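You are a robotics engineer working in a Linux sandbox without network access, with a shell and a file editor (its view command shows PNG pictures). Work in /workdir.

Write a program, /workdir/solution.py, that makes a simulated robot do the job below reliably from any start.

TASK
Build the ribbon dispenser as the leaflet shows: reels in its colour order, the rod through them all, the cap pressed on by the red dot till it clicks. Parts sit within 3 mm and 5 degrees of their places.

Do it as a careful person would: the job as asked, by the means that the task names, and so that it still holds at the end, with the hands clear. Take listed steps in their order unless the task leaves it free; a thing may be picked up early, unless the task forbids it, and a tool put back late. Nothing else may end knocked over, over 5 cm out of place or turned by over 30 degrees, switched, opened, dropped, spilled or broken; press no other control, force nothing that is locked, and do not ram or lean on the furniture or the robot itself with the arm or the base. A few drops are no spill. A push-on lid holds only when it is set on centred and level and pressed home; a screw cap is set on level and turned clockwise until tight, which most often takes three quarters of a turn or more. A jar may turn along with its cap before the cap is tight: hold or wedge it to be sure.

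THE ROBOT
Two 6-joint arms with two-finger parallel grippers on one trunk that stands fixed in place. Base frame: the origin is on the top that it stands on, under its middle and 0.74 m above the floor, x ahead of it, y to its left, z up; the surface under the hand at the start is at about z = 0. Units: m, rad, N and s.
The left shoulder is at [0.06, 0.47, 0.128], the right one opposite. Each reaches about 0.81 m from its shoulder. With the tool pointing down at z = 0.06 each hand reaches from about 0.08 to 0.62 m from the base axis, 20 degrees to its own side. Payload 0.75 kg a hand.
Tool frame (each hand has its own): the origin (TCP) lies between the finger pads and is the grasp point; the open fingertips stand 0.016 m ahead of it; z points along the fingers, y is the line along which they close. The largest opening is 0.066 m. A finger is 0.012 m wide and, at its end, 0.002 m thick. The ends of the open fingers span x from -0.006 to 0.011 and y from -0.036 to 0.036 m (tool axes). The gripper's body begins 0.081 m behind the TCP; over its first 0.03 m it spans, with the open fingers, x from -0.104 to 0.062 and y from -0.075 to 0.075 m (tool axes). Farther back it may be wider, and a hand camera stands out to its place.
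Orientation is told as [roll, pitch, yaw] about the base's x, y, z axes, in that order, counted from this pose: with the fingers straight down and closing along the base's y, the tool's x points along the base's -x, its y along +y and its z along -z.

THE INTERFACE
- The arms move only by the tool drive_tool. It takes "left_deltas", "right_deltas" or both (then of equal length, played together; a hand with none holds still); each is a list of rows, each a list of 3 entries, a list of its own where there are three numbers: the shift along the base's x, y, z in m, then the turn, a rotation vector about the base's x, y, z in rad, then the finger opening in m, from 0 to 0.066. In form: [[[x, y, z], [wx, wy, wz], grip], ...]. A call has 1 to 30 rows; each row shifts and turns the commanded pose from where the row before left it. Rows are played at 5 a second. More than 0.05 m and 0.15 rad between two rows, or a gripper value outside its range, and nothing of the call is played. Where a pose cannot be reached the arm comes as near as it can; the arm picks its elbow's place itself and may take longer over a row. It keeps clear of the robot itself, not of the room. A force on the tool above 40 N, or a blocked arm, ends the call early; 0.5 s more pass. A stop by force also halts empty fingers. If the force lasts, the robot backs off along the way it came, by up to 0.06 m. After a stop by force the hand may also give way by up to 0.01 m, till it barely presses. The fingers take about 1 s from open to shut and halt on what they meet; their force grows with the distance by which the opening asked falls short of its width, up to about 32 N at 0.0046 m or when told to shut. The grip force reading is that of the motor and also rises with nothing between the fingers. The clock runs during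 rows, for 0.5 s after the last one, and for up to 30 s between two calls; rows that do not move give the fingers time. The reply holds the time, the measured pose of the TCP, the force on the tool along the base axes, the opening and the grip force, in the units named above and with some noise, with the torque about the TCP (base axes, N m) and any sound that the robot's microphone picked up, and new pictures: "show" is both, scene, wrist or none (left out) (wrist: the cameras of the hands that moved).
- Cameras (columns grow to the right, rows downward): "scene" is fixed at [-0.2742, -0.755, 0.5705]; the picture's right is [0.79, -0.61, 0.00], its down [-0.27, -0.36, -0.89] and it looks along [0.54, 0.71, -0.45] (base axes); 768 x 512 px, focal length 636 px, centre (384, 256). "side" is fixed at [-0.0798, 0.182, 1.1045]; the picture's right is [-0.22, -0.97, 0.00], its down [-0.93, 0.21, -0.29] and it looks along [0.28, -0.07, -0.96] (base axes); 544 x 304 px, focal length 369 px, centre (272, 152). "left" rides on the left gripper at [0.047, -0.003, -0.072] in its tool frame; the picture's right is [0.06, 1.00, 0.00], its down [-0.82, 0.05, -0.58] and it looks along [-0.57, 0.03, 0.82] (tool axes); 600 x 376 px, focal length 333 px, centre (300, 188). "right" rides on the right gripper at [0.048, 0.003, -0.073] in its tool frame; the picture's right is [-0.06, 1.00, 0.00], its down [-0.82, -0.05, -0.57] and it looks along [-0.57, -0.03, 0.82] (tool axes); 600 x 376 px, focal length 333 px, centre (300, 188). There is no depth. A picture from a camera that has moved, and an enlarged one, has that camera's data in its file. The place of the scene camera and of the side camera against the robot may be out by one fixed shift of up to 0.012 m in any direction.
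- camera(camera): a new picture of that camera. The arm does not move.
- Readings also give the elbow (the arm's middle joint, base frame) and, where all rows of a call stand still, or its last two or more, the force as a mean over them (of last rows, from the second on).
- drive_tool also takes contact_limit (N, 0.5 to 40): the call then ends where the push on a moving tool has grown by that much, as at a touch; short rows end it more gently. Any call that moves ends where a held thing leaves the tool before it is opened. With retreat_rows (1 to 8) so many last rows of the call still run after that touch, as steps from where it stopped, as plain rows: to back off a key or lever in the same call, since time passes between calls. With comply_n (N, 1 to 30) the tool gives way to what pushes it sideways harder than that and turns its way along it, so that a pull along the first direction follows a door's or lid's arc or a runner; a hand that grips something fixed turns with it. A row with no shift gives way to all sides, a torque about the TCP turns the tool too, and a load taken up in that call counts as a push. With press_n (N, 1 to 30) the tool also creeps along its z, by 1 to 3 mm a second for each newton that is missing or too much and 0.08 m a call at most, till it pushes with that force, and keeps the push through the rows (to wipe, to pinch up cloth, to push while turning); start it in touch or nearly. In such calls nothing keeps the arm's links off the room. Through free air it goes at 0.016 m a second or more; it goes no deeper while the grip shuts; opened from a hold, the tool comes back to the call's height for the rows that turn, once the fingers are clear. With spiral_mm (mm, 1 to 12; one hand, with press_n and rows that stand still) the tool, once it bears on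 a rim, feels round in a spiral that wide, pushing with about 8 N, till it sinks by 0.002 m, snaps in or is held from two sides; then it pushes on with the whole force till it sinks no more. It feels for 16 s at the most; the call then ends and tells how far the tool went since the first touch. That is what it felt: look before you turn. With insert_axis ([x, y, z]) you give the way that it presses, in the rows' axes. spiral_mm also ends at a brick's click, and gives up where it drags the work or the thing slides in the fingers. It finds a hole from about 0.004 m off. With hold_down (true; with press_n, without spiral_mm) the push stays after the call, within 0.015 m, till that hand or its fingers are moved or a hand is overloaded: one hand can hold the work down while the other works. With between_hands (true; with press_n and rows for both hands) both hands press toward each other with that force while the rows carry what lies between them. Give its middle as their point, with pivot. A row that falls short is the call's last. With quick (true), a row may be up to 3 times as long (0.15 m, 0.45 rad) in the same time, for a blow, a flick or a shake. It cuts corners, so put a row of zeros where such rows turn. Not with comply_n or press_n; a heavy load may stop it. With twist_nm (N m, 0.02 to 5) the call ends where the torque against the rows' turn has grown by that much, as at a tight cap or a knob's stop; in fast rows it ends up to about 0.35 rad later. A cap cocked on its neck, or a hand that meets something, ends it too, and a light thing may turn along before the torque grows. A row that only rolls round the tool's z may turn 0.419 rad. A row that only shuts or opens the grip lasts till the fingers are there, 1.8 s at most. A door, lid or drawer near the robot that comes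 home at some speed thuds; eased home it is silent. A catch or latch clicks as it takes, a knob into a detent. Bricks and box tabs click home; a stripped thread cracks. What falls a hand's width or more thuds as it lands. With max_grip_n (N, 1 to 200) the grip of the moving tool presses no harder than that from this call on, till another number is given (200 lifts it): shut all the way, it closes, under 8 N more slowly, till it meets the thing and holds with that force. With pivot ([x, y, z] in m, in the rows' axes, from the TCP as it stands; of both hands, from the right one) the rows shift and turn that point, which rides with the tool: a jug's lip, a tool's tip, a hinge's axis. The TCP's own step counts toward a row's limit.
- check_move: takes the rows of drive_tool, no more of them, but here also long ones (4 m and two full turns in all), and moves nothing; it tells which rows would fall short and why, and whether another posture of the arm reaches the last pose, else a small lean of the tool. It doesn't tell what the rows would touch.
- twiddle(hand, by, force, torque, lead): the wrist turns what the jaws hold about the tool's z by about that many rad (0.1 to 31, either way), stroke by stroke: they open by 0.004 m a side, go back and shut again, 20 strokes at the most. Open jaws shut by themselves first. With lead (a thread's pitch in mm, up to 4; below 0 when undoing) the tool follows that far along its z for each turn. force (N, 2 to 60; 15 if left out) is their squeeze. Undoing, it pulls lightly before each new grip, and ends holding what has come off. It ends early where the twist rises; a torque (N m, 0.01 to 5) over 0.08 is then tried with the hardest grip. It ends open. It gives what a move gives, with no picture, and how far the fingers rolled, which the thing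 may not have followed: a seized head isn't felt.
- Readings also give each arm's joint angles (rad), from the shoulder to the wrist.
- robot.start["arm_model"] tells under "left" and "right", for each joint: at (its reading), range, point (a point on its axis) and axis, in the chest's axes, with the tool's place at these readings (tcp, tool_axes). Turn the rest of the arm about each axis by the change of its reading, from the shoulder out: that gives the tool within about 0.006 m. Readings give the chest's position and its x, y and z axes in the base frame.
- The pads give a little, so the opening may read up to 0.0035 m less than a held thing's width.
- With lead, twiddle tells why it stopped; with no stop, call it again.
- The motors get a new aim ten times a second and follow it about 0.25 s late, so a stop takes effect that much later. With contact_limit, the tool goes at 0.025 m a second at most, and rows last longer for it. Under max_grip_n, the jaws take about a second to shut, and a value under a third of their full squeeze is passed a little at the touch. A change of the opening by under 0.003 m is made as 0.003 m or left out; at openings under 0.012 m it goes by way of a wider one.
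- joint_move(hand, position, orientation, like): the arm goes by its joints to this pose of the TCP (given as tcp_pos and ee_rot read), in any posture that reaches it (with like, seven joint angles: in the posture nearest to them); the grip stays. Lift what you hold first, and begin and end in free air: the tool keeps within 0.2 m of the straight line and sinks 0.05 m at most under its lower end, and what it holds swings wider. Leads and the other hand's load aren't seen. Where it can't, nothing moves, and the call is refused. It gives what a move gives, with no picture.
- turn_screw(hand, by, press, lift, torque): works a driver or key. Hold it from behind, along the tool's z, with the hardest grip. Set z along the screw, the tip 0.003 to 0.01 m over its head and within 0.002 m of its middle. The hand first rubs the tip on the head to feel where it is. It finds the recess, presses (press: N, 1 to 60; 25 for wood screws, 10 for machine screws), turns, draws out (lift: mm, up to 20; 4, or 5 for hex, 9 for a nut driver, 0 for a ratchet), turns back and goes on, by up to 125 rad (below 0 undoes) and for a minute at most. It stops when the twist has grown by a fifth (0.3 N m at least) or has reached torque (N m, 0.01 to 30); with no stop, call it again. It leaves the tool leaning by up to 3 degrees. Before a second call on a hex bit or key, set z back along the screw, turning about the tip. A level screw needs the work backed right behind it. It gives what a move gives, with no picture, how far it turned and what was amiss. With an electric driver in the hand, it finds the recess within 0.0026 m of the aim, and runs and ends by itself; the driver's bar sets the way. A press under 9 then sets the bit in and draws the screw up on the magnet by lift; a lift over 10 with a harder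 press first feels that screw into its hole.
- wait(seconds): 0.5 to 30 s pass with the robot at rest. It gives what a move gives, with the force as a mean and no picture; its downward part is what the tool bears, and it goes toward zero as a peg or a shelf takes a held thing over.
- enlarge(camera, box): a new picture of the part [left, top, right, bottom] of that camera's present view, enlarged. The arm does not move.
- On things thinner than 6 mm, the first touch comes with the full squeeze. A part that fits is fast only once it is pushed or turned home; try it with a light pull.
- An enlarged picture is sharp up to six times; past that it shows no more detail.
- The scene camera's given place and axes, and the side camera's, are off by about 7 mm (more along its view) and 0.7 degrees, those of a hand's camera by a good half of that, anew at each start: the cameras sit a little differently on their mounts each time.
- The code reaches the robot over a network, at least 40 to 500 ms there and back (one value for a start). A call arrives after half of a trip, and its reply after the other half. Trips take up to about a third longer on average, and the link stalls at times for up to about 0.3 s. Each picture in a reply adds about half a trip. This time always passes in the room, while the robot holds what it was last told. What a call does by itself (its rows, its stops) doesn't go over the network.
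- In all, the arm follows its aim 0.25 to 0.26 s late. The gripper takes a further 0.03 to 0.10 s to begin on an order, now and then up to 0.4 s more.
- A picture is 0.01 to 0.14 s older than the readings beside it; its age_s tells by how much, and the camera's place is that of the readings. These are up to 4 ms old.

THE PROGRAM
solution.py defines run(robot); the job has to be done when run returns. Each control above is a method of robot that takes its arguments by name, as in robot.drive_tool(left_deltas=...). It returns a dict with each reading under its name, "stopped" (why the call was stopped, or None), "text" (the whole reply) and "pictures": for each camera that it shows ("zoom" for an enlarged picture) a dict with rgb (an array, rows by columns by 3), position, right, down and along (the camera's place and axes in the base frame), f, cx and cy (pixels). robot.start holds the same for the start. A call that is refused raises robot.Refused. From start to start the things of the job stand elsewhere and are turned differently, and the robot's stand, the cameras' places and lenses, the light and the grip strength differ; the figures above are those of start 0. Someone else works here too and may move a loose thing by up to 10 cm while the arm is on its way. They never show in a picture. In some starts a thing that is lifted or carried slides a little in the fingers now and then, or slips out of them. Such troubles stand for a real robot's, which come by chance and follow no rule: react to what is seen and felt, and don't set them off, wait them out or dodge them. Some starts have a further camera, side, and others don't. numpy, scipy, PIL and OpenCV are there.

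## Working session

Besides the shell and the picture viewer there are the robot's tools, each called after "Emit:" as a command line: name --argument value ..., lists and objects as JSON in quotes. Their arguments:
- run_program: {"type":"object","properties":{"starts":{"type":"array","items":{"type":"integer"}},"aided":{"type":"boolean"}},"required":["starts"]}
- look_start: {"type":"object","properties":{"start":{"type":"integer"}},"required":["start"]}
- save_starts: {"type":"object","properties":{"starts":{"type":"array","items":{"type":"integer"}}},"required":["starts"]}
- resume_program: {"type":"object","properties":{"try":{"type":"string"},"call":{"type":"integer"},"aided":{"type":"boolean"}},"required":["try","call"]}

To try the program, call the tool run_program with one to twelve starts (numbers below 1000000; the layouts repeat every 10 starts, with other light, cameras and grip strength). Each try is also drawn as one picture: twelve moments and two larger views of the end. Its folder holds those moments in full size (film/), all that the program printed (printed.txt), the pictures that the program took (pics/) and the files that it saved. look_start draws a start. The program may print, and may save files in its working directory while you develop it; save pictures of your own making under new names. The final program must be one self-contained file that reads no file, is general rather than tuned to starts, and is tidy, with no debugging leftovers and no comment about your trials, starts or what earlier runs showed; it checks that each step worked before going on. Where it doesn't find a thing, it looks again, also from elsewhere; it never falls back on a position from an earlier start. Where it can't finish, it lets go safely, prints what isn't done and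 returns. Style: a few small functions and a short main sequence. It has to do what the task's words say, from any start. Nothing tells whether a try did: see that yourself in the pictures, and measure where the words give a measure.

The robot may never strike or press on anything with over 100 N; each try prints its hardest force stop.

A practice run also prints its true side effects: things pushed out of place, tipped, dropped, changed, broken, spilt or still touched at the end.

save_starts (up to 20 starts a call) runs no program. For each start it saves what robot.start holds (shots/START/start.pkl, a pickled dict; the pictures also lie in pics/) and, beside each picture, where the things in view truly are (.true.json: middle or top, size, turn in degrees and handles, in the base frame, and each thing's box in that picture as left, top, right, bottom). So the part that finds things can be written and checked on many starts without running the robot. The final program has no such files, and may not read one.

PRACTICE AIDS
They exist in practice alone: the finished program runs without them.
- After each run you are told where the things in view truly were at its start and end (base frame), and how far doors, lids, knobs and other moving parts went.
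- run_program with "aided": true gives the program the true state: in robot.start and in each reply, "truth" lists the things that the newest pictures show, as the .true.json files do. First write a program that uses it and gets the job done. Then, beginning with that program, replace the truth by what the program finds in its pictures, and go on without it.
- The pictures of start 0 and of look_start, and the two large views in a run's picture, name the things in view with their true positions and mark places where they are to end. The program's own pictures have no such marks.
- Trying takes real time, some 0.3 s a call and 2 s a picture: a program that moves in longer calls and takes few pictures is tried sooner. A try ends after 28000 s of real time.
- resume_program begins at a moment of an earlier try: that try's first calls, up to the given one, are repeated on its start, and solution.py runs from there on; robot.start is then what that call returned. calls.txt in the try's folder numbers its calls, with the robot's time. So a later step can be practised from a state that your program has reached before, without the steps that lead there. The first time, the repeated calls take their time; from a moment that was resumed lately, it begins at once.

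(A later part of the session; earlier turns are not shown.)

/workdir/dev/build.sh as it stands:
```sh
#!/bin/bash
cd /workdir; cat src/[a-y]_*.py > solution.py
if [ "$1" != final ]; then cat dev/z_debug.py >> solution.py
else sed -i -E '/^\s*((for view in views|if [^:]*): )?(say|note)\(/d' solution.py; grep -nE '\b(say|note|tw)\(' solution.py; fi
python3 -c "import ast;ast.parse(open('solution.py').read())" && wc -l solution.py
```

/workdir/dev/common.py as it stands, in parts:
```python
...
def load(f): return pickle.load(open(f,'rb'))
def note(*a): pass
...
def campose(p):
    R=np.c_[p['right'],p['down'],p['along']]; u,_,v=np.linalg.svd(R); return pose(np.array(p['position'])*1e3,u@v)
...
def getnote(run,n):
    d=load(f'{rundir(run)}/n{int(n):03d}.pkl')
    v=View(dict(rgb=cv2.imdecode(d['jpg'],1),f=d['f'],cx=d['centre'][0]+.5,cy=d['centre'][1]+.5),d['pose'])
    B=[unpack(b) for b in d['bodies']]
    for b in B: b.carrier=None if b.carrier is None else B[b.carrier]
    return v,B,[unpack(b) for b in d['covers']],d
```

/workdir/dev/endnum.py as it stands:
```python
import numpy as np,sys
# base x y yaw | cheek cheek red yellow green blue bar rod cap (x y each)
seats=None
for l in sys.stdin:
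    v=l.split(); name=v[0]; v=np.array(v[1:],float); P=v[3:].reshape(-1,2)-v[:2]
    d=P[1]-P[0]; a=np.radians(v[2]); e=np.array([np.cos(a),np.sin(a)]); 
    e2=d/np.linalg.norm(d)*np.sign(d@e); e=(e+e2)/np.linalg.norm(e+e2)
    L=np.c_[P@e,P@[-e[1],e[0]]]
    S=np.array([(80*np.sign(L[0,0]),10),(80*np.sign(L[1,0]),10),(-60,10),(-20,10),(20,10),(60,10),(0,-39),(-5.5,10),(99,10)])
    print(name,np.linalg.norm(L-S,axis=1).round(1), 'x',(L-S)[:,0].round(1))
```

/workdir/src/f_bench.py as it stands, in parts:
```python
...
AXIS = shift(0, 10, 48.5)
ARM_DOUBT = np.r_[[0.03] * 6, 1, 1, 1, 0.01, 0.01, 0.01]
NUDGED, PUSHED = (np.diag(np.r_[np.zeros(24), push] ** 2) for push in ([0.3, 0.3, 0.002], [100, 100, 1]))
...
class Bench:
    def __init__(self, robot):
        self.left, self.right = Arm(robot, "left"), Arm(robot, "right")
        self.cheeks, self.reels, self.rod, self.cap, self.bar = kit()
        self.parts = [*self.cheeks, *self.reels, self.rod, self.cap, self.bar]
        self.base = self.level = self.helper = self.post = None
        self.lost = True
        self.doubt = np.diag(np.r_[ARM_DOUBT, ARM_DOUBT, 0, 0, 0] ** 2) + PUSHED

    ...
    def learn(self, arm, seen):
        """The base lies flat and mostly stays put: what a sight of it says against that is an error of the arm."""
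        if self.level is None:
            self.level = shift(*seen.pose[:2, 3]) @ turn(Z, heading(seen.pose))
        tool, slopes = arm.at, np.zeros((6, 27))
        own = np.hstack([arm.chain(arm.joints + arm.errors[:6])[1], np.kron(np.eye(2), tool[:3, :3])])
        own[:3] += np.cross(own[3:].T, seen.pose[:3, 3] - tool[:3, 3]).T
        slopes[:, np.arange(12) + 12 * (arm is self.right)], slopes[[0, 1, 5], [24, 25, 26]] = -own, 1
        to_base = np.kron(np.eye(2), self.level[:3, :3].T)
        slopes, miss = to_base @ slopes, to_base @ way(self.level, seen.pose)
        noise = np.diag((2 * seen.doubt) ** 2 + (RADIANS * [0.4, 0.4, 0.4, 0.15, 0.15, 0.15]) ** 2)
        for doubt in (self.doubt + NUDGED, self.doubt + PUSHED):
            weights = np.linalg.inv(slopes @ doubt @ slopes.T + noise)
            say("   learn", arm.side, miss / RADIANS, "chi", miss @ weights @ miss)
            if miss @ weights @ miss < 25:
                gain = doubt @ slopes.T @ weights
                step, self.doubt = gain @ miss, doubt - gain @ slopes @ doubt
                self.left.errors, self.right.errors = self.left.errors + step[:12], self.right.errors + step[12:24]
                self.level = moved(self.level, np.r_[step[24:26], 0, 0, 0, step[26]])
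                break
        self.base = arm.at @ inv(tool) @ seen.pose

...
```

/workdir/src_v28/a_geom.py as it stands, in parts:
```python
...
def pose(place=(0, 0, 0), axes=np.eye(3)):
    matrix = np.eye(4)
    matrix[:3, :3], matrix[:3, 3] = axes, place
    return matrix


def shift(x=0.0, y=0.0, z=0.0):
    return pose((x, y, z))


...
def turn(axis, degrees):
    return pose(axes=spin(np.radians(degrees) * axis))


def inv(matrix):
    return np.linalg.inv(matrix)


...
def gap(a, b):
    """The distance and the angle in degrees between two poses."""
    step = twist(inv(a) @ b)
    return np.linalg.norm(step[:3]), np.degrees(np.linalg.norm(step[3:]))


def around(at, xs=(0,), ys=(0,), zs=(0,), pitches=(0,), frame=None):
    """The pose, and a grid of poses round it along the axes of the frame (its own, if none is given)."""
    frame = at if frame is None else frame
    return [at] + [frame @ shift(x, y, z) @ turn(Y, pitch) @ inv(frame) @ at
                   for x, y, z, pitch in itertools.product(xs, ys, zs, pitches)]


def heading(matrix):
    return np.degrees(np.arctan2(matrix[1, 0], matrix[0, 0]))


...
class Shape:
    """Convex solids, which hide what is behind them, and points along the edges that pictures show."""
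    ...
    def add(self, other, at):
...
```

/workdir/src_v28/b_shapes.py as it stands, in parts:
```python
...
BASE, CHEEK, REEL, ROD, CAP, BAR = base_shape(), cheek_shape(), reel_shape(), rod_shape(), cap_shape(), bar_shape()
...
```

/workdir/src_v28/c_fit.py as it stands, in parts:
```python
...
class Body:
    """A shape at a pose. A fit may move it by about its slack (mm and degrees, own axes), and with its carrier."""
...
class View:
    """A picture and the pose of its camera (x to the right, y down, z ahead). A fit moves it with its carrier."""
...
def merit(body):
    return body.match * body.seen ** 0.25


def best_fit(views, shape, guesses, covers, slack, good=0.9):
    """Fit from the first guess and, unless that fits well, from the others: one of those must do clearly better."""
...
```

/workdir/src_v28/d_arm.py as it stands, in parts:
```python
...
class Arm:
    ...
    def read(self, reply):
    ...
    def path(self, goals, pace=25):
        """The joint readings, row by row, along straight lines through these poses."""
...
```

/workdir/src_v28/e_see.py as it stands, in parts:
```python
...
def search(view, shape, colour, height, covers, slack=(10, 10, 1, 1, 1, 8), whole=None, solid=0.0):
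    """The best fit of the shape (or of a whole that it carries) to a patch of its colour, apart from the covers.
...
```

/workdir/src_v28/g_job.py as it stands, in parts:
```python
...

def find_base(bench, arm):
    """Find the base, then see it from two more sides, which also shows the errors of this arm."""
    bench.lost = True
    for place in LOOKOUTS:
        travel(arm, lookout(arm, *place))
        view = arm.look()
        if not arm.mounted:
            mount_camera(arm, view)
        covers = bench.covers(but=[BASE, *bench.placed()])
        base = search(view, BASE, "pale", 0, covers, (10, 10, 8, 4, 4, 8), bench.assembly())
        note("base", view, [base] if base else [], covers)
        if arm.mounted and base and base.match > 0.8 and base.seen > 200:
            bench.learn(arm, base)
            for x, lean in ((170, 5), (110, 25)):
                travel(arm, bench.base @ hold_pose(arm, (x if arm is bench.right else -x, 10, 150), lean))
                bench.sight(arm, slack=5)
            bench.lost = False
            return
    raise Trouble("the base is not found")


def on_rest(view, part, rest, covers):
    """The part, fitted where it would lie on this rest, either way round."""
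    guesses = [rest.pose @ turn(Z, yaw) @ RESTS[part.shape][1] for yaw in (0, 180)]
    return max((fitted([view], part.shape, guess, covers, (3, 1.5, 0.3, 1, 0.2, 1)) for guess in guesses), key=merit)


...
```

```bash
cd /workdir; python3 - <<'E'
import re
p='src/g_job.py'; s=open(p).read()
old=s[s.index('def find_base(bench, arm):'):s.index('def on_rest(')]
print(old)
new=old.replace('''        covers = bench.covers(but=[BASE, *bench.placed()])
        base = search(view, BASE, "pale", 0, covers, (10, 10, 8, 4, 4, 8), bench.assembly())
''','''        base = recognise_base(bench, view)
''').replace('''        note("base", view, [base] if base else [], covers)
''','''        note("base", view, [base] if base else [], ())
''')
pre='''def recognise_base(bench, view):
    """The base with what is on it. It looks much alike from both ends, so it is fitted both ways round."""
    covers, slack, steps = bench.covers(but=[BASE, *bench.placed()]), (10, 10, 8, 4, 4, 8), range(-12, 13, 6)
    base = search(view, BASE, "pale", 0, covers, slack, bench.assembly())
    if base is None:
        return None
    guesses = around(base.pose @ AXIS @ turn(Z, 180) @ inv(AXIS), steps, range(-24, 25, 6))
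    return max(base, best_fit([view], base.shape, guesses, covers, slack, good=0.95), key=merit)


'''
assert new!=old
open(p,'w').write(s.replace(old,pre+new))
p='src/f_bench.py'; s=open(p).read()
old='''        if self.level is None:
            self.level = shift(*seen.pose[:2, 3]) @ turn(Z, heading(seen.pose))
'''
assert old in s
s=s.replace(old,'''        if self.level is None or gap(self.level, seen.pose)[1] > 20:
            self.level, self.doubt = shift(*seen.pose[:2, 3]) @ turn(Z, heading(seen.pose)), self.doubt + PUSHED
''')
old='np.diag(np.r_[ARM_DOUBT, ARM_DOUBT, 0, 0, 0] ** 2) + PUSHED'
assert old in s
s=s.replace(old,'np.diag(np.r_[ARM_DOUBT, ARM_DOUBT, 0, 0, 0] ** 2)')
open(p,'w').write(s)
E
cat > dev/t_flip4.py <<'E'
exec(open('/workdir/dev/common.py').read())
import json
from PIL import Image
class FB:
    def __init__(s,covers,whole): s.c,s.w=covers,whole
    def covers(s,but=()): return s.c
    def placed(s): return []
    def assembly(s): return s.w
v,B,covers,d=getnote('066_start12000',30)
def pic(f):
    p=json.load(open(f[:-3]+'json')); p['rgb']=np.array(Image.open(f).convert('RGB')); return p
p0=pic('/workdir/runs/066_start12000/pics/107_left.png'); p=pic('/workdir/runs/065_start12000/pics/123_left.png')
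M=campose(p)@inv(campose(p0))
whole=Shape().add(BASE,pose()).add(CHEEK,AXIS@shift(80)).add(CHEEK,AXIS@shift(-80))
view=View(p,M@v.pose); cs=[Body(covers[0].shape,M@covers[0].pose),*covers[1:]]
b=recognise_base(FB(cs,whole),view); print('case',round(b.match,2),round(b.seen),b.pose[:3,3],round(heading(b.pose)),flush=True)
logs=sorted(glob.glob('/workdir/runs/0[3-6]*/log.txt'))[::-1]; k=0
for lg in logs:
    for l in open(lg):
        m=__import__('re').search(r'#(\d+) base \[.None',l)
        if not m or not os.path.exists(os.path.dirname(lg)+f'/n{int(m[1]):03d}.pkl'): continue
        v,B,cs,d=getnote(os.path.dirname(lg),m[1]); b0=B[0]
        g=around(b0.pose@AXIS@turn(Z,180)@inv(AXIS),range(-12,13,6),range(-24,25,6)); sl=(10,10,8,4,4,8)
        r=best_fit([v],b0.shape,g,cs,sl,good=0.95)
        back=best_fit([v],b0.shape,around(r.pose@AXIS@turn(Z,180)@inv(AXIS),range(-12,13,6),range(-24,25,6)),cs,sl,good=0.95)
        print(lg[14:-8],m[1],f'true {b0.match:.2f} {merit(b0):.2f} flipped {r.match:.2f} {merit(r):.2f} back {back.match:.2f} {gap(back.pose,b0.pose)[0]:.1f}',flush=True); k+=1
    if k>=36: break
E
time python3 dev/t_flip4.py
```

```text
def find_base(bench, arm):
    """Find the base, then see it from two more sides, which also shows the errors of this arm."""
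    bench.lost = True
    for place in LOOKOUTS:
        travel(arm, lookout(arm, *place))
        view = arm.look()
        if not arm.mounted:
            mount_camera(arm, view)
        covers = bench.covers(but=[BASE, *bench.placed()])
        base = search(view, BASE, "pale", 0, covers, (10, 10, 8, 4, 4, 8), bench.assembly())
        note("base", view, [base] if base else [], covers)
        if arm.mounted and base and base.match > 0.8 and base.seen > 200:
            bench.learn(arm, base)
            for x, lean in ((170, 5), (110, 25)):
                travel(arm, bench.base @ hold_pose(arm, (x if arm is bench.right else -x, 10, 150), lean))
                bench.sight(arm, slack=5)
            bench.lost = False
            return
    raise Trouble("the base is not found")



case 0.98 372 [219.43  52.22  -7.66] -94
066_start12000 2 true 0.97 4.10 flipped 0.80 3.39 back 0.97 0.0
066_start12000 30 true 0.97 4.27 flipped 0.81 3.56 back 0.97 0.0
059_start9707 2 true 0.96 4.12 flipped 0.73 3.14 back 0.96 0.1
059_start9707 30 true 0.97 4.10 flipped 0.80 3.38 back 0.97 0.0
059_start9505 2 true 0.98 4.19 flipped 0.78 3.31 back 0.97 0.0
059_start9505 38 true 0.96 4.11 flipped 0.84 3.58 back 0.96 0.0
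045_start7909 2 true 0.96 4.00 flipped 0.76 3.16 back 0.96 0.0
045_start7909 30 true 0.93 4.13 flipped 0.74 3.26 back 0.93 0.0
045_start7808 2 true 0.94 3.92 flipped 0.71 2.96 back 0.94 0.1
045_start7808 32 true 0.96 4.23 flipped 0.81 3.58 back 0.96 0.0
045_start7707 2 true 0.98 4.19 flipped 0.76 3.27 back 0.98 0.1
045_start7707 30 true 0.95 4.05 flipped 0.76 3.26 back 0.95 0.0
045_start7606 2 true 0.97 4.04 flipped 0.76 3.13 back 0.97 0.1
045_start7606 34 true 0.96 4.24 flipped 0.78 3.45 back 0.96 0.0
045_start7505 2 true 0.93 4.01 flipped 0.71 3.05 back 0.93 0.0
045_start7505 30 true 0.93 3.97 flipped 0.78 3.32 back 0.93 0.1
045_start7404 2 true 0.98 4.23 flipped 0.79 3.39 back 0.98 0.0
045_start7404 30 true 0.96 4.10 flipped 0.83 3.54 back 0.96 0.1
045_start7303 2 true 0.89 3.86 flipped 0.70 3.01 back 0.89 0.0
045_start7303 31 true 0.94 3.97 flipped 0.78 3.33 back 0.94 0.3
045_start7202 2 true 0.96 4.14 flipped 0.76 3.27 back 0.96 0.0
045_start7202 34 true 0.97 4.08 flipped 0.77 3.20 back 0.97 0.2
045_start7101 2 true 0.98 4.27 flipped 0.78 3.42 back 0.98 0.0
045_start7101 30 true 0.94 3.64 flipped 0.74 2.87 back 0.94 0.1
045_start7000 2 true 0.97 4.08 flipped 0.76 3.22 back 0.97 0.1
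045_start7000 30 true 0.95 4.18 flipped 0.76 3.32 back 0.95 0.1
045_start7000 187 true 0.19 0.88 flipped 0.24 1.15 back 0.27 49.8
045_start7000 189 true 0.28 1.37 flipped 0.36 1.42 back 0.35 27.8
045_start7000 190 true 0.14 0.68 flipped 0.14 0.68 back 0.20 33.8
045_start7000 193 true 0.19 0.89 flipped 0.21 1.06 back 0.23 47.3
045_start7000 196 true 0.15 0.71 flipped 0.15 0.70 back 0.17 48.2
045_start7000 199 true 0.18 0.86 flipped 0.21 0.99 back 0.19 10.7
045_start7000 202 true 0.16 0.74 flipped 0.22 1.04 back 0.24 13.5
044_start9 2 true 0.94 3.92 flipped 0.74 3.09 back 0.94 0.0
044_start9 31 true 0.95 4.22 flipped 0.76 3.39 back 0.95 0.0
044_start713 2 true 0.91 3.96 flipped 0.71 3.07 back 0.91 0.0
044_start713 31 true 0.90 3.86 flipped 0.75 3.19 back 0.90 0.0
real	3m10.934s
user	4m43.837s
sys	0m8.844s
```

```bash
cd /workdir; dev/build.sh final; awk 'length>120' solution.py; cp -r src src_v29; cp solution.py solution_final_v29.py; diff solution_final_v28.py solution.py
```

```text
1397 solution.py
678c678
<         self.doubt = np.diag(np.r_[ARM_DOUBT, ARM_DOUBT, 0, 0, 0] ** 2) + PUSHED
---
>         self.doubt = np.diag(np.r_[ARM_DOUBT, ARM_DOUBT, 0, 0, 0] ** 2)
717,718c717,718
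<         if self.level is None:
<             self.level = shift(*seen.pose[:2, 3]) @ turn(Z, heading(seen.pose))
---
>         if self.level is None or gap(self.level, seen.pose)[1] > 20:
>             self.level, self.doubt = shift(*seen.pose[:2, 3]) @ turn(Z, heading(seen.pose)), self.doubt + PUSHED
874a875,884
> def recognise_base(bench, view):
>     """The base with what is on it. It looks much alike from both ends, so it is fitted both ways round."""
>     covers, slack, steps = bench.covers(but=[BASE, *bench.placed()]), (10, 10, 8, 4, 4, 8), range(-12, 13, 6)
>     base = search(view, BASE, "pale", 0, covers, slack, bench.assembly())
>     if base is None:
>         return None
>     guesses = around(base.pose @ AXIS @ turn(Z, 180) @ inv(AXIS), steps, range(-24, 25, 6))
>     return max(base, best_fit([view], base.shape, guesses, covers, slack, good=0.95), key=merit)
> 
> 
883,884c893
<         covers = bench.covers(but=[BASE, *bench.placed()])
<         base = search(view, BASE, "pale", 0, covers, (10, 10, 8, 4, 4, 8), bench.assembly())
---
>         base = recognise_base(bench, view)
```

Emit:
run_program --starts '[13010,13121,13232,13343,13454,13565,13676,13787,13898,13909]'

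```text
start 13010: the program ran to its end; ended at 737 s after 424 calls; force stops 0; side effects: none; picture: runs/067_start13010/film.png
truly, at the start (base frame, m): dispenser base middle [0.202, 0.037, 0.018], turned -94.0 degrees; dispenser cheek middle [0.211, -0.124, 0.043], turned -104.0 degrees; dispenser cheek middle [0.196, -0.182, 0.043], turned -104.0 degrees; red satin reel middle [0.249, 0.284, 0.038], turned -61.0 degrees; yellow satin reel middle [0.19, 0.389, 0.038], turned -61.0 degrees; green satin reel middle [0.278, 0.232, 0.038], turned -61.0 degrees; blue satin reel middle [0.219, 0.336, 0.038], turned -61.0 degrees; guide bar middle [0.171, -0.279, 0.024], turned -104.0 degrees; reel rod middle [0.029, 0.167, 0.024], turned 10.0 degrees; red rod cap middle [-0.001, -0.175, 0.02], turned 123.0 degrees; orange overlock cone middle [0.53, 0.505, 0.051], turned -90.0 degrees; reel cradle middle [0.234, 0.31, 0.008], turned -61.0 degrees; teal overlock cone middle [0.55, 0.58, 0.051], turned -90.0 degrees; parts board middle [0.188, -0.216, 0.009], turned -104.0 degrees; leaflet middle [0.47, 0.051, 0.133], turned -88.0 degrees
truly, at the end (base frame, m): dispenser base middle [0.201, 0.035, 0.018], turned -96.0 degrees; dispenser cheek middle [0.203, -0.046, 0.042], turned -96.0 degrees; dispenser cheek middle [0.22, 0.113, 0.042], turned -96.0 degrees; red satin reel middle [0.218, 0.094, 0.048], turned -96.0 degrees; yellow satin reel middle [0.213, 0.053, 0.048], turned -96.0 degrees; green satin reel middle [0.209, 0.012, 0.048], turned -96.0 degrees; blue satin reel middle [0.205, -0.026, 0.048], turned -96.0 degrees; guide bar middle [0.162, 0.04, 0.027], turned -96.0 degrees; reel rod middle [0.212, 0.039, 0.048],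 turned -6.0 degrees; red rod cap middle [0.201, -0.065, 0.048], turned 174.0 degrees; reel cradle middle [0.233, 0.309, 0.008], turned -60.0 degrees; parts board middle [0.187, -0.217, 0.009], turned -104.0 degrees; orange overlock cone middle [0.53, 0.505, 0.051], turned -90.0 degrees; teal overlock cone middle [0.55, 0.58, 0.051], turned -90.0 degrees
Done.

start 13121: the program ran to its end; ended at 658 s after 367 calls; force stops 0; side effects: none; picture: runs/067_start13121/film.png
truly, at the start (base frame, m): dispenser base middle [0.183, -0.087, 0.018], turned -89.0 degrees; dispenser cheek middle [0.308, -0.195, 0.043], turned -88.0 degrees; dispenser cheek middle [0.31, -0.255, 0.043], turned -88.0 degrees; red satin reel middle [0.168, 0.205, 0.038], turned -99.0 degrees; yellow satin reel middle [0.186, 0.324, 0.038], turned -99.0 degrees; green satin reel middle [0.159, 0.146, 0.038], turned -99.0 degrees; blue satin reel middle [0.177, 0.264, 0.038], turned -99.0 degrees; guide bar middle [0.313, -0.355, 0.024], turned -88.0 degrees; reel rod middle [0.022, 0.214, 0.024], turned 8.0 degrees; red rod cap middle [0.024, -0.224, 0.02], turned 115.0 degrees; orange overlock cone middle [0.53, 0.405, 0.051], turned -90.0 degrees; teal overlock cone middle [0.55, 0.48, 0.051], turned -90.0 degrees; parts board middle [0.311, -0.29, 0.009], turned -88.0 degrees; reel cradle middle [0.172, 0.235, 0.008], turned -99.0 degrees; leaflet middle [0.417, 0.077, 0.133], turned -93.0 degrees
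truly, at the end (base frame, m): dispenser base middle [0.182, -0.089, 0.018], turned -89.0 degrees; dispenser cheek middle [0.194, -0.169, 0.042], turned -89.0 degrees; dispenser cheek middle [0.191, -0.009, 0.042], turned -89.0 degrees; red satin reel middle [0.191, -0.03, 0.048], turned -89.0 degrees; yellow satin reel middle [0.192, -0.07, 0.048], turned -89.0 degrees; green satin reel middle [0.193, -0.11, 0.048], turned -89.0 degrees; blue satin reel middle [0.194, -0.15, 0.048], turned -89.0 degrees; guide bar middle [0.143, -0.089, 0.027], turned -89.0 degrees; reel rod middle [0.193, -0.083, 0.048], turned 1.0 degrees; red rod cap middle [0.195, -0.188, 0.048], turned -179.0 degrees; parts board middle [0.311, -0.29, 0.009], turned -88.0 degrees; reel cradle middle [0.169, 0.235, 0.008], turned -99.0 degrees; orange overlock cone middle [0.53, 0.405, 0.051], turned -90.0 degrees; teal overlock cone middle [0.55, 0.48, 0.051], turned -90.0 degrees; cap rest middle [0.024, -0.224, 0.006], turned -65.0 degrees; rod rest middle [0.023, 0.21, 0.012], turned -82.0 degrees
Done.

start 13232: the program ran to its end; ended at 850 s after 474 calls; force stops 0; side effects: none; picture: runs/067_start13232/film.png
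truly, at the start (base frame, m): dispenser base middle [0.149, -0.046, 0.018], turned -107.0 degrees; dispenser cheek middle [0.223, -0.265, 0.043], turned -88.0 degrees; dispenser cheek middle [0.225, -0.325, 0.043], turned -88.0 degrees; red satin reel middle [0.32, 0.104, 0.038], turned -77.0 degrees; yellow satin reel middle [0.292, 0.221, 0.038], turned -77.0 degrees; green satin reel middle [0.333, 0.046, 0.038], turned -77.0 degrees; blue satin reel middle [0.306, 0.163, 0.038], turned -77.0 degrees; guide bar middle [0.228, -0.425, 0.024], turned -88.0 degrees; reel rod middle [0.11, 0.257, 0.024], turned -25.0 degrees; red rod cap middle [-0.008, -0.265, 0.02], turned 120.0 degrees; leaflet middle [0.491, -0.124, 0.133], turned -92.0 degrees; reel cradle middle [0.313, 0.133, 0.008], turned -77.0 degrees; orange overlock cone middle [0.53, 0.405, 0.051], turned -90.0 degrees; rod rest middle [0.109, 0.253, 0.012], turned -115.0 degrees; parts board middle [0.226, -0.36, 0.009], turned -88.0 degrees; teal overlock cone middle [0.55, 0.48, 0.051], turned -90.0 degrees
truly, at the end (base frame, m): dispenser base middle [0.149, -0.046, 0.018], turned -107.0 degrees; dispenser cheek middle [0.182, 0.027, 0.042], turned -107.0 degrees; dispenser cheek middle [0.135, -0.126, 0.042], turned -107.0 degrees; red satin reel middle [0.176, 0.008, 0.048], turned -107.0 degrees; yellow satin reel middle [0.164, -0.032, 0.048], turned -107.0 degrees; green satin reel middle [0.153, -0.069, 0.048], turned -107.0 degrees; blue satin reel middle [0.141, -0.108, 0.048], turned -107.0 degrees; guide bar middle [0.111, -0.035, 0.027], turned -107.0 degrees; reel rod middle [0.16, -0.044, 0.048], turned -17.0 degrees; red rod cap middle [0.129, -0.144, 0.048], turned 163.0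 degrees; parts board middle [0.232, -0.359, 0.009], turned -89.0 degrees; orange overlock cone middle [0.53, 0.405, 0.051], turned -90.0 degrees; rod rest middle [0.109, 0.253, 0.012], turned -115.0 degrees; teal overlock cone middle [0.55, 0.48, 0.051], turned -90.0 degrees; reel cradle middle [0.312, 0.133, 0.008], turned -76.0 degrees; cap rest middle [-0.009, -0.265, 0.006], turned -60.0 degrees
Trouble with the red reel: the red reel has slid so far that the fingers would catch the cheek
Trouble with the guide bar: the guide bar was gripped askew, and now lies where the hand can stand upright
Done.

start 13343: the program ran to its end; ended at 928 s after 504 calls; force stops 0; side effects: none; picture: runs/067_start13343/film.png
truly, at the start (base frame, m): dispenser base middle [0.176, -0.059, 0.018], turned -63.0 degrees; dispenser cheek middle [0.262, -0.234, 0.043], turned -106.0 degrees; dispenser cheek middle [0.245, -0.292, 0.043], turned -106.0 degrees; red satin reel middle [0.162, 0.17, 0.038], turned -104.0 degrees; yellow satin reel middle [0.191, 0.287, 0.038], turned -104.0 degrees; green satin reel middle [0.147, 0.112, 0.038], turned -104.0 degrees; blue satin reel middle [0.176, 0.228, 0.038], turned -104.0 degrees; guide bar middle [0.217, -0.388, 0.024], turned -106.0 degrees; reel rod middle [0.003, 0.222, 0.024], turned -32.0 degrees; red rod cap middle [0.1, -0.238, 0.02], turned 82.0 degrees; orange overlock cone middle [0.53, 0.405, 0.051], turned -90.0 degrees; leaflet middle [0.427, -0.042, 0.133], turned -92.0 degrees; teal overlock cone middle [0.55, 0.48, 0.051], turned -90.0 degrees; reel cradle middle [0.169, 0.199, 0.008], turned -104.0 degrees; cap rest middle [0.1, -0.238, 0.006], turned -98.0 degrees; parts board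 middle [0.236, -0.325, 0.009], turned -106.0 degrees
truly, at the end (base frame, m): dispenser base middle [0.178, -0.064, 0.018], turned -62.0 degrees; dispenser cheek middle [0.149, 0.011, 0.042], turned -62.0 degrees; dispenser cheek middle [0.224, -0.13, 0.042], turned -62.0 degrees; red satin reel middle [0.159, -0.007, 0.048], turned -62.0 degrees; yellow satin reel middle [0.178, -0.043, 0.048], turned -62.0 degrees; green satin reel middle [0.196, -0.078, 0.048], turned -62.0 degrees; blue satin reel middle [0.214, -0.111, 0.048], turned -62.0 degrees; guide bar middle [0.143, -0.082, 0.027], turned -62.0 degrees; reel rod middle [0.184, -0.055, 0.048], turned 28.0 degrees; red rod cap middle [0.233, -0.147, 0.048], turned -152.0 degrees; parts board middle [0.236, -0.324, 0.009], turned -106.0 degrees; orange overlock cone middle [0.53, 0.405, 0.051], turned -90.0 degrees; reel cradle middle [0.166, 0.2, 0.008], turned -104.0 degrees; cap rest middle [0.098, -0.238, 0.006], turned -98.0 degrees; teal overlock cone middle [0.55, 0.48, 0.051], turned -90.0 degrees; rod rest middle [0.001, 0.218, 0.012], turned -122.0 degrees
Trouble with the guide bar: the guide bar has slid so far that the fingers would catch the reels
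Done.

start 13454: the program ran to its end; ended at 668 s after 413 calls; force stops 0; side effects: none; picture: runs/067_start13454/film.png
truly, at the start (base frame, m): dispenser base middle [0.173, -0.049, 0.018], turned -73.0 degrees; dispenser cheek middle [0.267, -0.218, 0.043], turned -98.0 degrees; dispenser cheek middle [0.258, -0.277, 0.043], turned -98.0 degrees; red satin reel middle [0.178, 0.183, 0.038], turned -75.0 degrees; yellow satin reel middle [0.147, 0.3, 0.038], turned -75.0 degrees; green satin reel middle [0.193, 0.125, 0.038], turned -75.0 degrees; blue satin reel middle [0.162, 0.241, 0.038], turned -75.0 degrees; guide bar middle [0.244, -0.376, 0.024], turned -98.0 degrees; reel rod middle [0.028, 0.206, 0.024], turned 24.0 degrees; red rod cap middle [0.075, -0.286, 0.02], turned 73.0 degrees; leaflet middle [0.467, -0.025, 0.133], turned -81.0 degrees; reel cradle middle [0.17, 0.212, 0.008], turned -75.0 degrees; parts board middle [0.253, -0.312, 0.009], turned -98.0 degrees; orange overlock cone middle [0.53, 0.455, 0.051], turned -90.0 degrees; rod rest middle [0.031, 0.202, 0.012], turned -66.0 degrees; cap rest middle [0.075, -0.286, 0.006], turned -107.0 degrees
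truly, at the end (base frame, m): dispenser base middle [0.173, -0.052, 0.018], turned -74.0 degrees; dispenser cheek middle [0.205, -0.126, 0.042], turned -74.0 degrees; dispenser cheek middle [0.16, 0.028, 0.042], turned -74.0 degrees; red satin reel middle [0.166, 0.009, 0.048], turned -74.0 degrees; yellow satin reel middle [0.177, -0.03, 0.048], turned -74.0 degrees; green satin reel middle [0.188, -0.069, 0.048], turned -74.0 degrees; blue satin reel middle [0.199, -0.108, 0.048], turned -74.0 degrees; guide bar middle [0.136, -0.063, 0.027], turned -74.0 degrees; reel rod middle [0.181, -0.044, 0.048], turned 16.0 degrees; red rod cap middle [0.21, -0.144, 0.048], turned 17.0 degrees; parts board middle [0.253, -0.312, 0.009], turned -98.0 degrees; cap rest middle [0.076, -0.286, 0.006], turned -107.0 degrees; reel cradle middle [0.17, 0.213, 0.008], turned -75.0 degrees; orange overlock cone middle [0.53, 0.455, 0.051], turned -90.0 degrees; teal overlock cone middle [0.55, 0.53, 0.051], turned -90.0 degrees; rod rest middle [0.031, 0.202, 0.012], turned -66.0 degrees
Done.

start 13565: the program ran to its end; ended at 770 s after 435 calls; force stops 0; side effects: none; picture: runs/067_start13565/film.png
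truly, at the start (base frame, m): dispenser base middle [0.202, -0.045, 0.018], turned -58.0 degrees; dispenser cheek middle [0.326, -0.224, 0.043], turned -118.0 degrees; dispenser cheek middle [0.298, -0.277, 0.043], turned -118.0 degrees; red satin reel middle [0.223, 0.182, 0.038], turned -76.0 degrees; yellow satin reel middle [0.194, 0.298, 0.038], turned -76.0 degrees; green satin reel middle [0.238, 0.124, 0.038], turned -76.0 degrees; blue satin reel middle [0.208, 0.24, 0.038], turned -76.0 degrees; guide bar middle [0.251, -0.365, 0.024], turned -118.0 degrees; reel rod middle [0.024, 0.224, 0.024], turned -23.0 degrees; red rod cap middle [0.015, -0.286, 0.02], turned 94.0 degrees; leaflet middle [0.464, 0.063, 0.133], turned -95.0 degrees; reel cradle middle [0.216, 0.211, 0.008], turned -76.0 degrees; parts board middle [0.281, -0.307, 0.009], turned -118.0 degrees; orange overlock cone middle [0.53, 0.405, 0.051], turned -90.0 degrees; teal overlock cone middle [0.55, 0.48, 0.051], turned -90.0 degrees; rod rest middle [0.023, 0.22, 0.012], turned -113.0 degrees
truly, at the end (base frame, m): dispenser base middle [0.207, -0.046, 0.018], turned -58.0 degrees; dispenser cheek middle [0.258, -0.108, 0.042], turned -58.0 degrees; dispenser cheek middle [0.173, 0.027, 0.042], turned -58.0 degrees; red satin reel middle [0.185, 0.009, 0.048], turned -58.0 degrees; yellow satin reel middle [0.204, -0.022, 0.048], turned -58.0 degrees; green satin reel middle [0.225, -0.056, 0.048], turned -58.0 degrees; blue satin reel middle [0.248, -0.093, 0.048], turned -58.0 degrees; guide bar middle [0.174, -0.067, 0.027], turned -58.0 degrees; reel rod middle [0.213, -0.036, 0.048], turned 32.0 degrees; red rod cap middle [0.268, -0.125, 0.048], turned 32.0 degrees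; parts board middle [0.281, -0.307, 0.009], turned -118.0 degrees; reel cradle middle [0.213, 0.211, 0.008], turned -76.0 degrees; orange overlock cone middle [0.53, 0.405, 0.051], turned -90.0 degrees; teal overlock cone middle [0.55, 0.48, 0.051], turned -90.0 degrees; cap rest middle [0.016, -0.287, 0.006], turned -86.0 degrees; rod rest middle [0.023, 0.22, 0.012], turned -113.0 degrees
Trouble with the cap: a move was cut short: out of reach
Done.

start 13676: the program ran to its end; ended at 821 s after 433 calls; force stops 0; side effects: none; picture: runs/067_start13676/film.png
truly, at the start (base frame, m): dispenser base middle [0.181, 0.062, 0.018], turned -87.0 degrees; dispenser cheek middle [0.186, -0.1, 0.043], turned -91.0 degrees; dispenser cheek middle [0.184, -0.16, 0.043], turned -91.0 degrees; red satin reel middle [0.188, 0.317, 0.038], turned -101.0 degrees; yellow satin reel middle [0.211, 0.435, 0.038], turned -101.0 degrees; green satin reel middle [0.177, 0.258, 0.038], turned -101.0 degrees; blue satin reel middle [0.2, 0.376, 0.038], turned -101.0 degrees; guide bar middle [0.183, -0.26, 0.024], turned -91.0 degrees; reel rod middle [0.01, 0.242, 0.024], turned 7.0 degrees; red rod cap middle [0.098, -0.172, 0.02], turned 127.0 degrees; orange overlock cone middle [0.53, 0.505, 0.051], turned -90.0 degrees; teal overlock cone middle [0.55, 0.58, 0.051], turned -90.0 degrees; reel cradle middle [0.194, 0.347, 0.008], turned -101.0 degrees; parts board middle [0.184, -0.195, 0.009], turned -91.0 degrees
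truly, at the end (base frame, m): dispenser base middle [0.181, 0.058, 0.018], turned -88.0 degrees; dispenser cheek middle [0.194, -0.021, 0.042], turned -88.0 degrees; dispenser cheek middle [0.188, 0.138, 0.042], turned -88.0 degrees; red satin reel middle [0.189, 0.118, 0.048], turned -88.0 degrees; yellow satin reel middle [0.19, 0.078, 0.048], turned -88.0 degrees; green satin reel middle [0.191, 0.038, 0.048], turned -88.0 degrees; blue satin reel middle [0.192, -0.002, 0.048], turned -88.0 degrees; guide bar middle [0.141, 0.057, 0.027], turned -88.0 degrees; reel rod middle [0.19, 0.064, 0.048], turned 2.0 degrees; red rod cap middle [0.194, -0.04, 0.048], turned 9.0 degrees; reel cradle middle [0.192, 0.347, 0.008], turned -101.0 degrees; orange overlock cone middle [0.53, 0.505, 0.051], turned -90.0 degrees; parts board middle [0.184, -0.195, 0.009], turned -91.0 degrees; teal overlock cone middle [0.55, 0.58, 0.051], turned -90.0 degrees; cap rest middle [0.098, -0.172, 0.006], turned -53.0 degrees; rod rest middle [0.01, 0.237, 0.012], turned -83.0 degrees
Done.

start 13787: the program ran to its end; ended at 761 s after 448 calls; force stops 0; side effects: none; picture: runs/067_start13787/film.png
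truly, at the start (base frame, m): dispenser base middle [0.204, -0.039, 0.018], turned -83.0 degrees; dispenser cheek middle [0.232, -0.254, 0.043], turned -81.0 degrees; dispenser cheek middle [0.242, -0.313, 0.043], turned -81.0 degrees; red satin reel middle [0.233, 0.2, 0.038], turned -88.0 degrees; yellow satin reel middle [0.228, 0.32, 0.038], turned -88.0 degrees; green satin reel middle [0.235, 0.14, 0.038], turned -88.0 degrees; blue satin reel middle [0.23, 0.26, 0.038], turned -88.0 degrees; guide bar middle [0.258, -0.412, 0.024], turned -81.0 degrees; reel rod middle [0.085, 0.222, 0.024], turned -1.0 degrees; red rod cap middle [0.144, -0.329, 0.02], turned 101.0 degrees; leaflet middle [0.447, 0.036, 0.133], turned -97.0 degrees; orange overlock cone middle [0.53, 0.405, 0.051], turned -90.0 degrees; reel cradle middle [0.231, 0.23, 0.008], turned -88.0 degrees; teal overlock cone middle [0.55, 0.48, 0.051], turned -90.0 degrees; rod rest middle [0.086, 0.218, 0.012], turned -91.0 degrees; parts board middle [0.247, -0.348, 0.009], turned -81.0 degrees
truly, at the end (base frame, m): dispenser base middle [0.204, -0.043, 0.018], turned -83.0 degrees; dispenser cheek middle [0.223, -0.122, 0.042], turned -83.0 degrees; dispenser cheek middle [0.204, 0.037, 0.042], turned -83.0 degrees; red satin reel middle [0.207, 0.016, 0.048], turned -83.0 degrees; yellow satin reel middle [0.211, -0.023, 0.048], turned -83.0 degrees; green satin reel middle [0.216, -0.063, 0.048], turned -83.0 degrees; blue satin reel middle [0.221, -0.102, 0.048], turned -83.0 degrees; guide bar middle [0.165, -0.049, 0.027], turned -83.0 degrees; reel rod middle [0.213, -0.036, 0.048], turned 7.0 degrees; red rod cap middle [0.226, -0.14, 0.048], turned 7.0 degrees; parts board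 middle [0.248, -0.347, 0.009], turned -81.0 degrees; cap rest middle [0.144, -0.329, 0.006], turned -79.0 degrees; reel cradle middle [0.228, 0.23, 0.008], turned -88.0 degrees; orange overlock cone middle [0.53, 0.405, 0.051], turned -90.0 degrees; rod rest middle [0.085, 0.218, 0.012], turned -91.0 degrees; teal overlock cone middle [0.55, 0.48, 0.051], turned -90.0 degrees
Done.

start 13898: the program ran to its end; ended at 906 s after 415 calls; force stops 0; side effects: none; picture: runs/067_start13898/film.png
truly, at the start (base frame, m): dispenser base middle [0.143, 0.023, 0.018], turned -75.0 degrees; dispenser cheek middle [0.201, -0.144, 0.043], turned -95.0 degrees; dispenser cheek middle [0.195, -0.204, 0.043], turned -95.0 degrees; red satin reel middle [0.23, 0.293, 0.038], turned -90.0 degrees; yellow satin reel middle [0.231, 0.413, 0.038], turned -90.0 degrees; green satin reel middle [0.23, 0.233, 0.038], turned -90.0 degrees; blue satin reel middle [0.231, 0.353, 0.038], turned -90.0 degrees; guide bar middle [0.187, -0.304, 0.024], turned -95.0 degrees; reel rod middle [0.008, 0.249, 0.024], turned -28.0 degrees; red rod cap middle [0.035, -0.22, 0.02], turned 71.0 degrees; leaflet middle [0.431, 0.017, 0.133], turned -102.0 degrees; parts board middle [0.192, -0.239, 0.009], turned -95.0 degrees; orange overlock cone middle [0.53, 0.505, 0.051], turned -90.0 degrees; reel cradle middle [0.231, 0.323, 0.008], turned -90.0 degrees; teal overlock cone middle [0.55, 0.58, 0.051], turned -90.0 degrees; cap rest middle [0.035, -0.22, 0.006], turned -109.0 degrees
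truly, at the end (base frame, m): dispenser base middle [0.144, 0.019, 0.018], turned -76.0 degrees; dispenser cheek middle [0.134, 0.099, 0.042], turned -76.0 degrees; dispenser cheek middle [0.173, -0.057, 0.042], turned -76.0 degrees; red satin reel middle [0.139, 0.078, 0.048], turned -76.0 degrees; yellow satin reel middle [0.149, 0.039, 0.048], turned -76.0 degrees; green satin reel middle [0.158, 0.0, 0.048], turned -76.0 degrees; blue satin reel middle [0.168, -0.039, 0.048], turned -76.0 degrees; guide bar middle [0.105, 0.009, 0.027], turned -76.0 degrees; reel rod middle [0.152, 0.027, 0.048], turned -166.0 degrees; red rod cap middle [0.177, -0.075, 0.048], turned -166.0 degrees; reel cradle middle [0.229, 0.323, 0.008], turned -90.0 degrees; parts board middle [0.192, -0.239, 0.009], turned -95.0 degrees; orange overlock cone middle [0.53, 0.505, 0.051], turned -90.0 degrees; rod rest middle [0.007, 0.244, 0.012], turned -117.0 degrees; cap rest middle [0.034, -0.219, 0.006], turned -109.0 degrees; teal overlock cone middle [0.55, 0.58, 0.051], turned -90.0 degrees
Done.

start 13909: the program ran to its end; ended at 1016 s after 450 calls; force stops 0; side effects: none; picture: runs/067_start13909/film.png
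truly, at the start (base frame, m): dispenser base middle [0.206, 0.063, 0.018], turned -101.0 degrees; dispenser cheek middle [0.268, -0.128, 0.043], turned -123.0 degrees; dispenser cheek middle [0.236, -0.178, 0.043], turned -123.0 degrees; red satin reel middle [0.236, 0.311, 0.038], turned -104.0 degrees; yellow satin reel middle [0.265, 0.427, 0.038], turned -104.0 degrees; green satin reel middle [0.222, 0.252, 0.038], turned -104.0 degrees; blue satin reel middle [0.25, 0.369, 0.038], turned -104.0 degrees; guide bar middle [0.182, -0.262, 0.024], turned -123.0 degrees; reel rod middle [0.058, 0.201, 0.024], turned 23.0 degrees; red rod cap middle [0.062, -0.232, 0.02], turned 58.0 degrees; reel cradle middle [0.243, 0.34, 0.008], turned -104.0 degrees; orange overlock cone middle [0.53, 0.505, 0.051], turned -90.0 degrees; teal overlock cone middle [0.55, 0.58, 0.051], turned -90.0 degrees; parts board middle [0.217, -0.208, 0.009], turned -123.0 degrees; leaflet middle [0.452, 0.094, 0.133], turned -88.0 degrees; rod rest middle [0.061, 0.197, 0.012], turned -67.0 degrees
truly, at the end (base frame, m): dispenser base middle [0.207, 0.065, 0.018], turned -102.0 degrees; dispenser cheek middle [0.232, 0.142, 0.042], turned -102.0 degrees; dispenser cheek middle [0.2, -0.015, 0.042], turned -102.0 degrees; red satin reel middle [0.228, 0.121, 0.048], turned -102.0 degrees; yellow satin reel middle [0.22, 0.082, 0.048], turned -102.0 degrees; green satin reel middle [0.212, 0.043, 0.048], turned -102.0 degrees; blue satin reel middle [0.204, 0.003, 0.048], turned -102.0 degrees; guide bar middle [0.168, 0.073, 0.027], turned -102.0 degrees; reel rod middle [0.218, 0.069, 0.048], turned -12.0 degrees; red rod cap middle [0.197, -0.034, 0.048], turned -11.0 degrees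; reel cradle middle [0.241, 0.34, 0.008], turned -104.0 degrees; orange overlock cone middle [0.53, 0.505, 0.051], turned -90.0 degrees; parts board middle [0.217, -0.208, 0.009], turned -123.0 degrees; cap rest middle [0.062, -0.233, 0.006], turned -122.0 degrees; teal overlock cone middle [0.55, 0.58, 0.051], turned -90.0 degrees; rod rest middle [0.061, 0.197, 0.012], turned -67.0 degrees
Done.
```

```bash
cd /workdir; cmp solution.py solution_final_v29.py && echo "clean build in place"; python3 dev/endnum.py <<E
13010 201 35 -96 203 -46 220 113 218 94 213 53 209 12 205 -26 162 40 212 39 201 -65
13121 182 -89 -89 194 -169 191 -9 191 -30 192 -70 193 -110 194 -150 143 -89 193 -83 195 -188
13232 149 -46 -107 182 27 135 -126 176 8 164 -32 153 -69 141 -108 111 -35 160 -44 129 -144
13343 178 -64 -62 149 11 224 -130 159 -7 178 -43 196 -78 214 -111 143 -82 184 -55 233 -147
13454 173 -52 -74 205 -126 160 28 166 9 177 -30 188 -69 199 -108 136 -63 181 -44 210 -144
13565 207 -46 -58 258 -108 173 27 185 9 204 -22 225 -56 248 -93 174 -67 213 -36 268 -125
13676 181 58 -88 194 -21 188 138 189 118 190 78 191 38 192 -2 141 57 190 64 194 -40
13787 204 -43 -83 223 -122 204 37 207 16 211 -23 216 -63 221 -102 165 -49 213 -36 226 -140
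13898 144 19 -76 134 99 173 -57 139 78 149 39 158 0 168 -39 105 9 152 27 177 -75
13909 207 65 -102 232 142 200 -15 228 121 220 82 212 43 204 3 168 73 218 69 197 -34
E
grep -nE '\b(say|note|tw|pickle|open)\(|truth' solution.py; grep -n "#" solution.py | cut -c1-140
```

```text
clean build in place
13010 [0.6 0.8 0.8 0.8 2.1 0.5 0.9 0.6 0.7] x [ 0.3  0.4 -0.5  0.8  2.   0.2 -0.9  0.4  0.4]
13121 [0.6 0.5 1.2 1.2 1.3 1.5 0.7 1.1 1.2] x [ 0.2  0.2  1.2  1.2  1.2  1.2 -0.7 -0.3  0.2]
13232 [0.6 0.6 0.5 2.2 1.  1.7 0.8 0.4 0.7] x [0.5 0.6 0.5 2.2 0.8 1.6 0.6 0.4 0.6]
13343 [0.4 0.4 0.8 1.5 1.1 1.6 0.6 0.6 0.4] x [ 0.2 -0.1  0.8  1.5  0.8 -1.6 -0.5  0.4  0.1]
13454 [0.2 0.5 0.6 0.  0.6 1.2 0.5 0.1 0.3] x [-0.  -0.5 -0.5 -0.   0.5  1.   0.3  0.  -0.3]
13565 [0.5 0.1 1.8 1.9 2.  1.6 0.3 0.5 0.5] x [-0.4  0.1  1.7 -1.9 -2.   1.6  0.3  0.2  0.3]
13676 [0.6 0.3 0.4 0.4 0.8 1.2 1.1 0.8 0.8] x [-0.6  0.3  0.3  0.3  0.3  0.4 -0.5 -0.2 -0.6]
13787 [1.  0.7 1.8 1.2 1.4 0.7 1.3 0.4 0.2] x [ 0.7  0.6  1.8  1.   1.3  0.6  1.3 -0.4 -0.1]
13898 [0.3 0.8 1.6 1.8 2.1 2.2 1.3 0.4 0.8] x [-0.   0.8  1.5  1.8  1.8  2.1  0.3 -0.3  0.2]
13909 [1.3 0.6 1.2 1.  0.8 1.3 0.8 0.7 0.4] x [-0.5 -0.3  0.9  0.7  0.5  1.3  0.1 -0.7 -0. ]
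14:# ---------------------------------------------------------------- poses (4 x 4, millimetres)
81:# ---------------------------------------------------------------- shapes
149:# ---------------------------------------------------------------- the kit (x runs along the rod, toward the red dot)
237:# ---------------------------------------------------------------- fitting shapes to pictures
390:# ---------------------------------------------------------------- the arms
541:# ---------------------------------------------------------------- finding things by colour and outline
623:# ---------------------------------------------------------------- what is where
640:    heights: tuple      # of its origin: on its rest, and on the bare table
641:    width: float        # between the fingers
642:    holds: list         # the tool's place on it, its lean and its roll round the part, the best first
643:    seat: np.ndarray    # its place in the base's frame
644:    play: tuple         # how freely it lies there
645:    clear: tuple        # the offset from the seat at which it is clear of everything
811:# ---------------------------------------------------------------- getting about
855:# ---------------------------------------------------------------- looking for things
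973:# ---------------------------------------------------------------- handling
1144:# ---------------------------------------------------------------- the steps of the leaflet
1311:# ---------------------------------------------------------------- carrying on after trouble
```

View /workdir/runs/067_start13343/film.png

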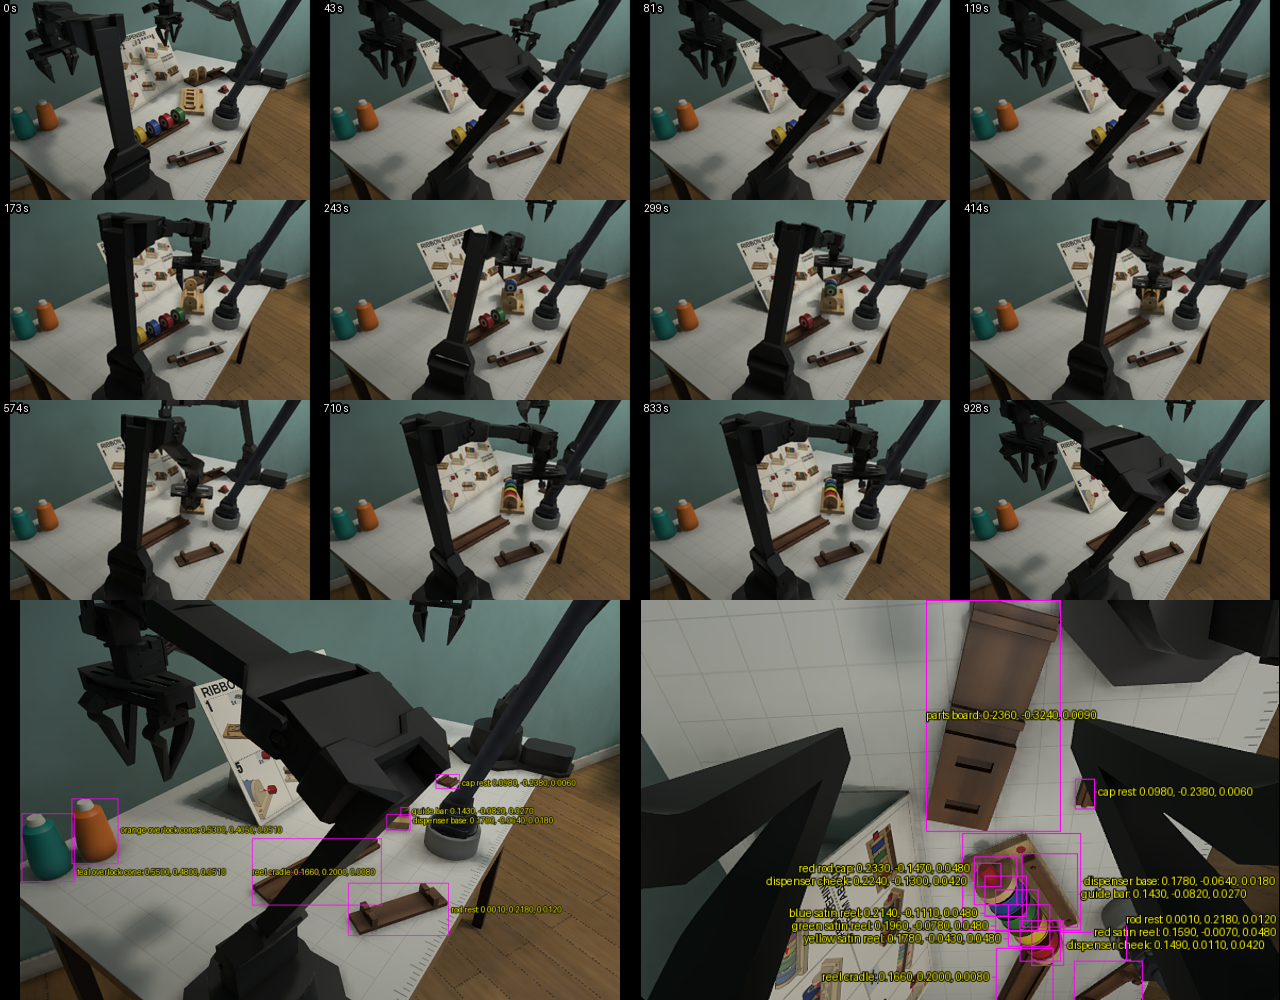

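```bash
cd /workdir; python3 - <<'E'
from PIL import Image,ImageDraw
import glob
fs=sorted(glob.glob('runs/067_start13676/pics/*_right.png'))[-16:]
W=Image.new('RGB',(1600,251*4))
for i,f in enumerate(fs):
    im=Image.open(f).resize((400,251)); ImageDraw.Draw(im).text((3,3),f[-13:-10],fill='yellow')
    W.paste(im,(400*(i%4),251*(i//4)))
W.save('/tmp/m.png')
E
ls runs/067_start13676 runs/067_start13676/film
```

```text
runs/067_start13676:
calls.txt
film
film.png
pics
printed.txt
solution.py

runs/067_start13676/film:
00_0s.png
01_31s.png
02_76s.png
03_103s.png
04_134s.png
05_196s.png
06_247s.png
07_349s.png
08_435s.png
09_539s.png
10_742s.png
11_821s.png
```

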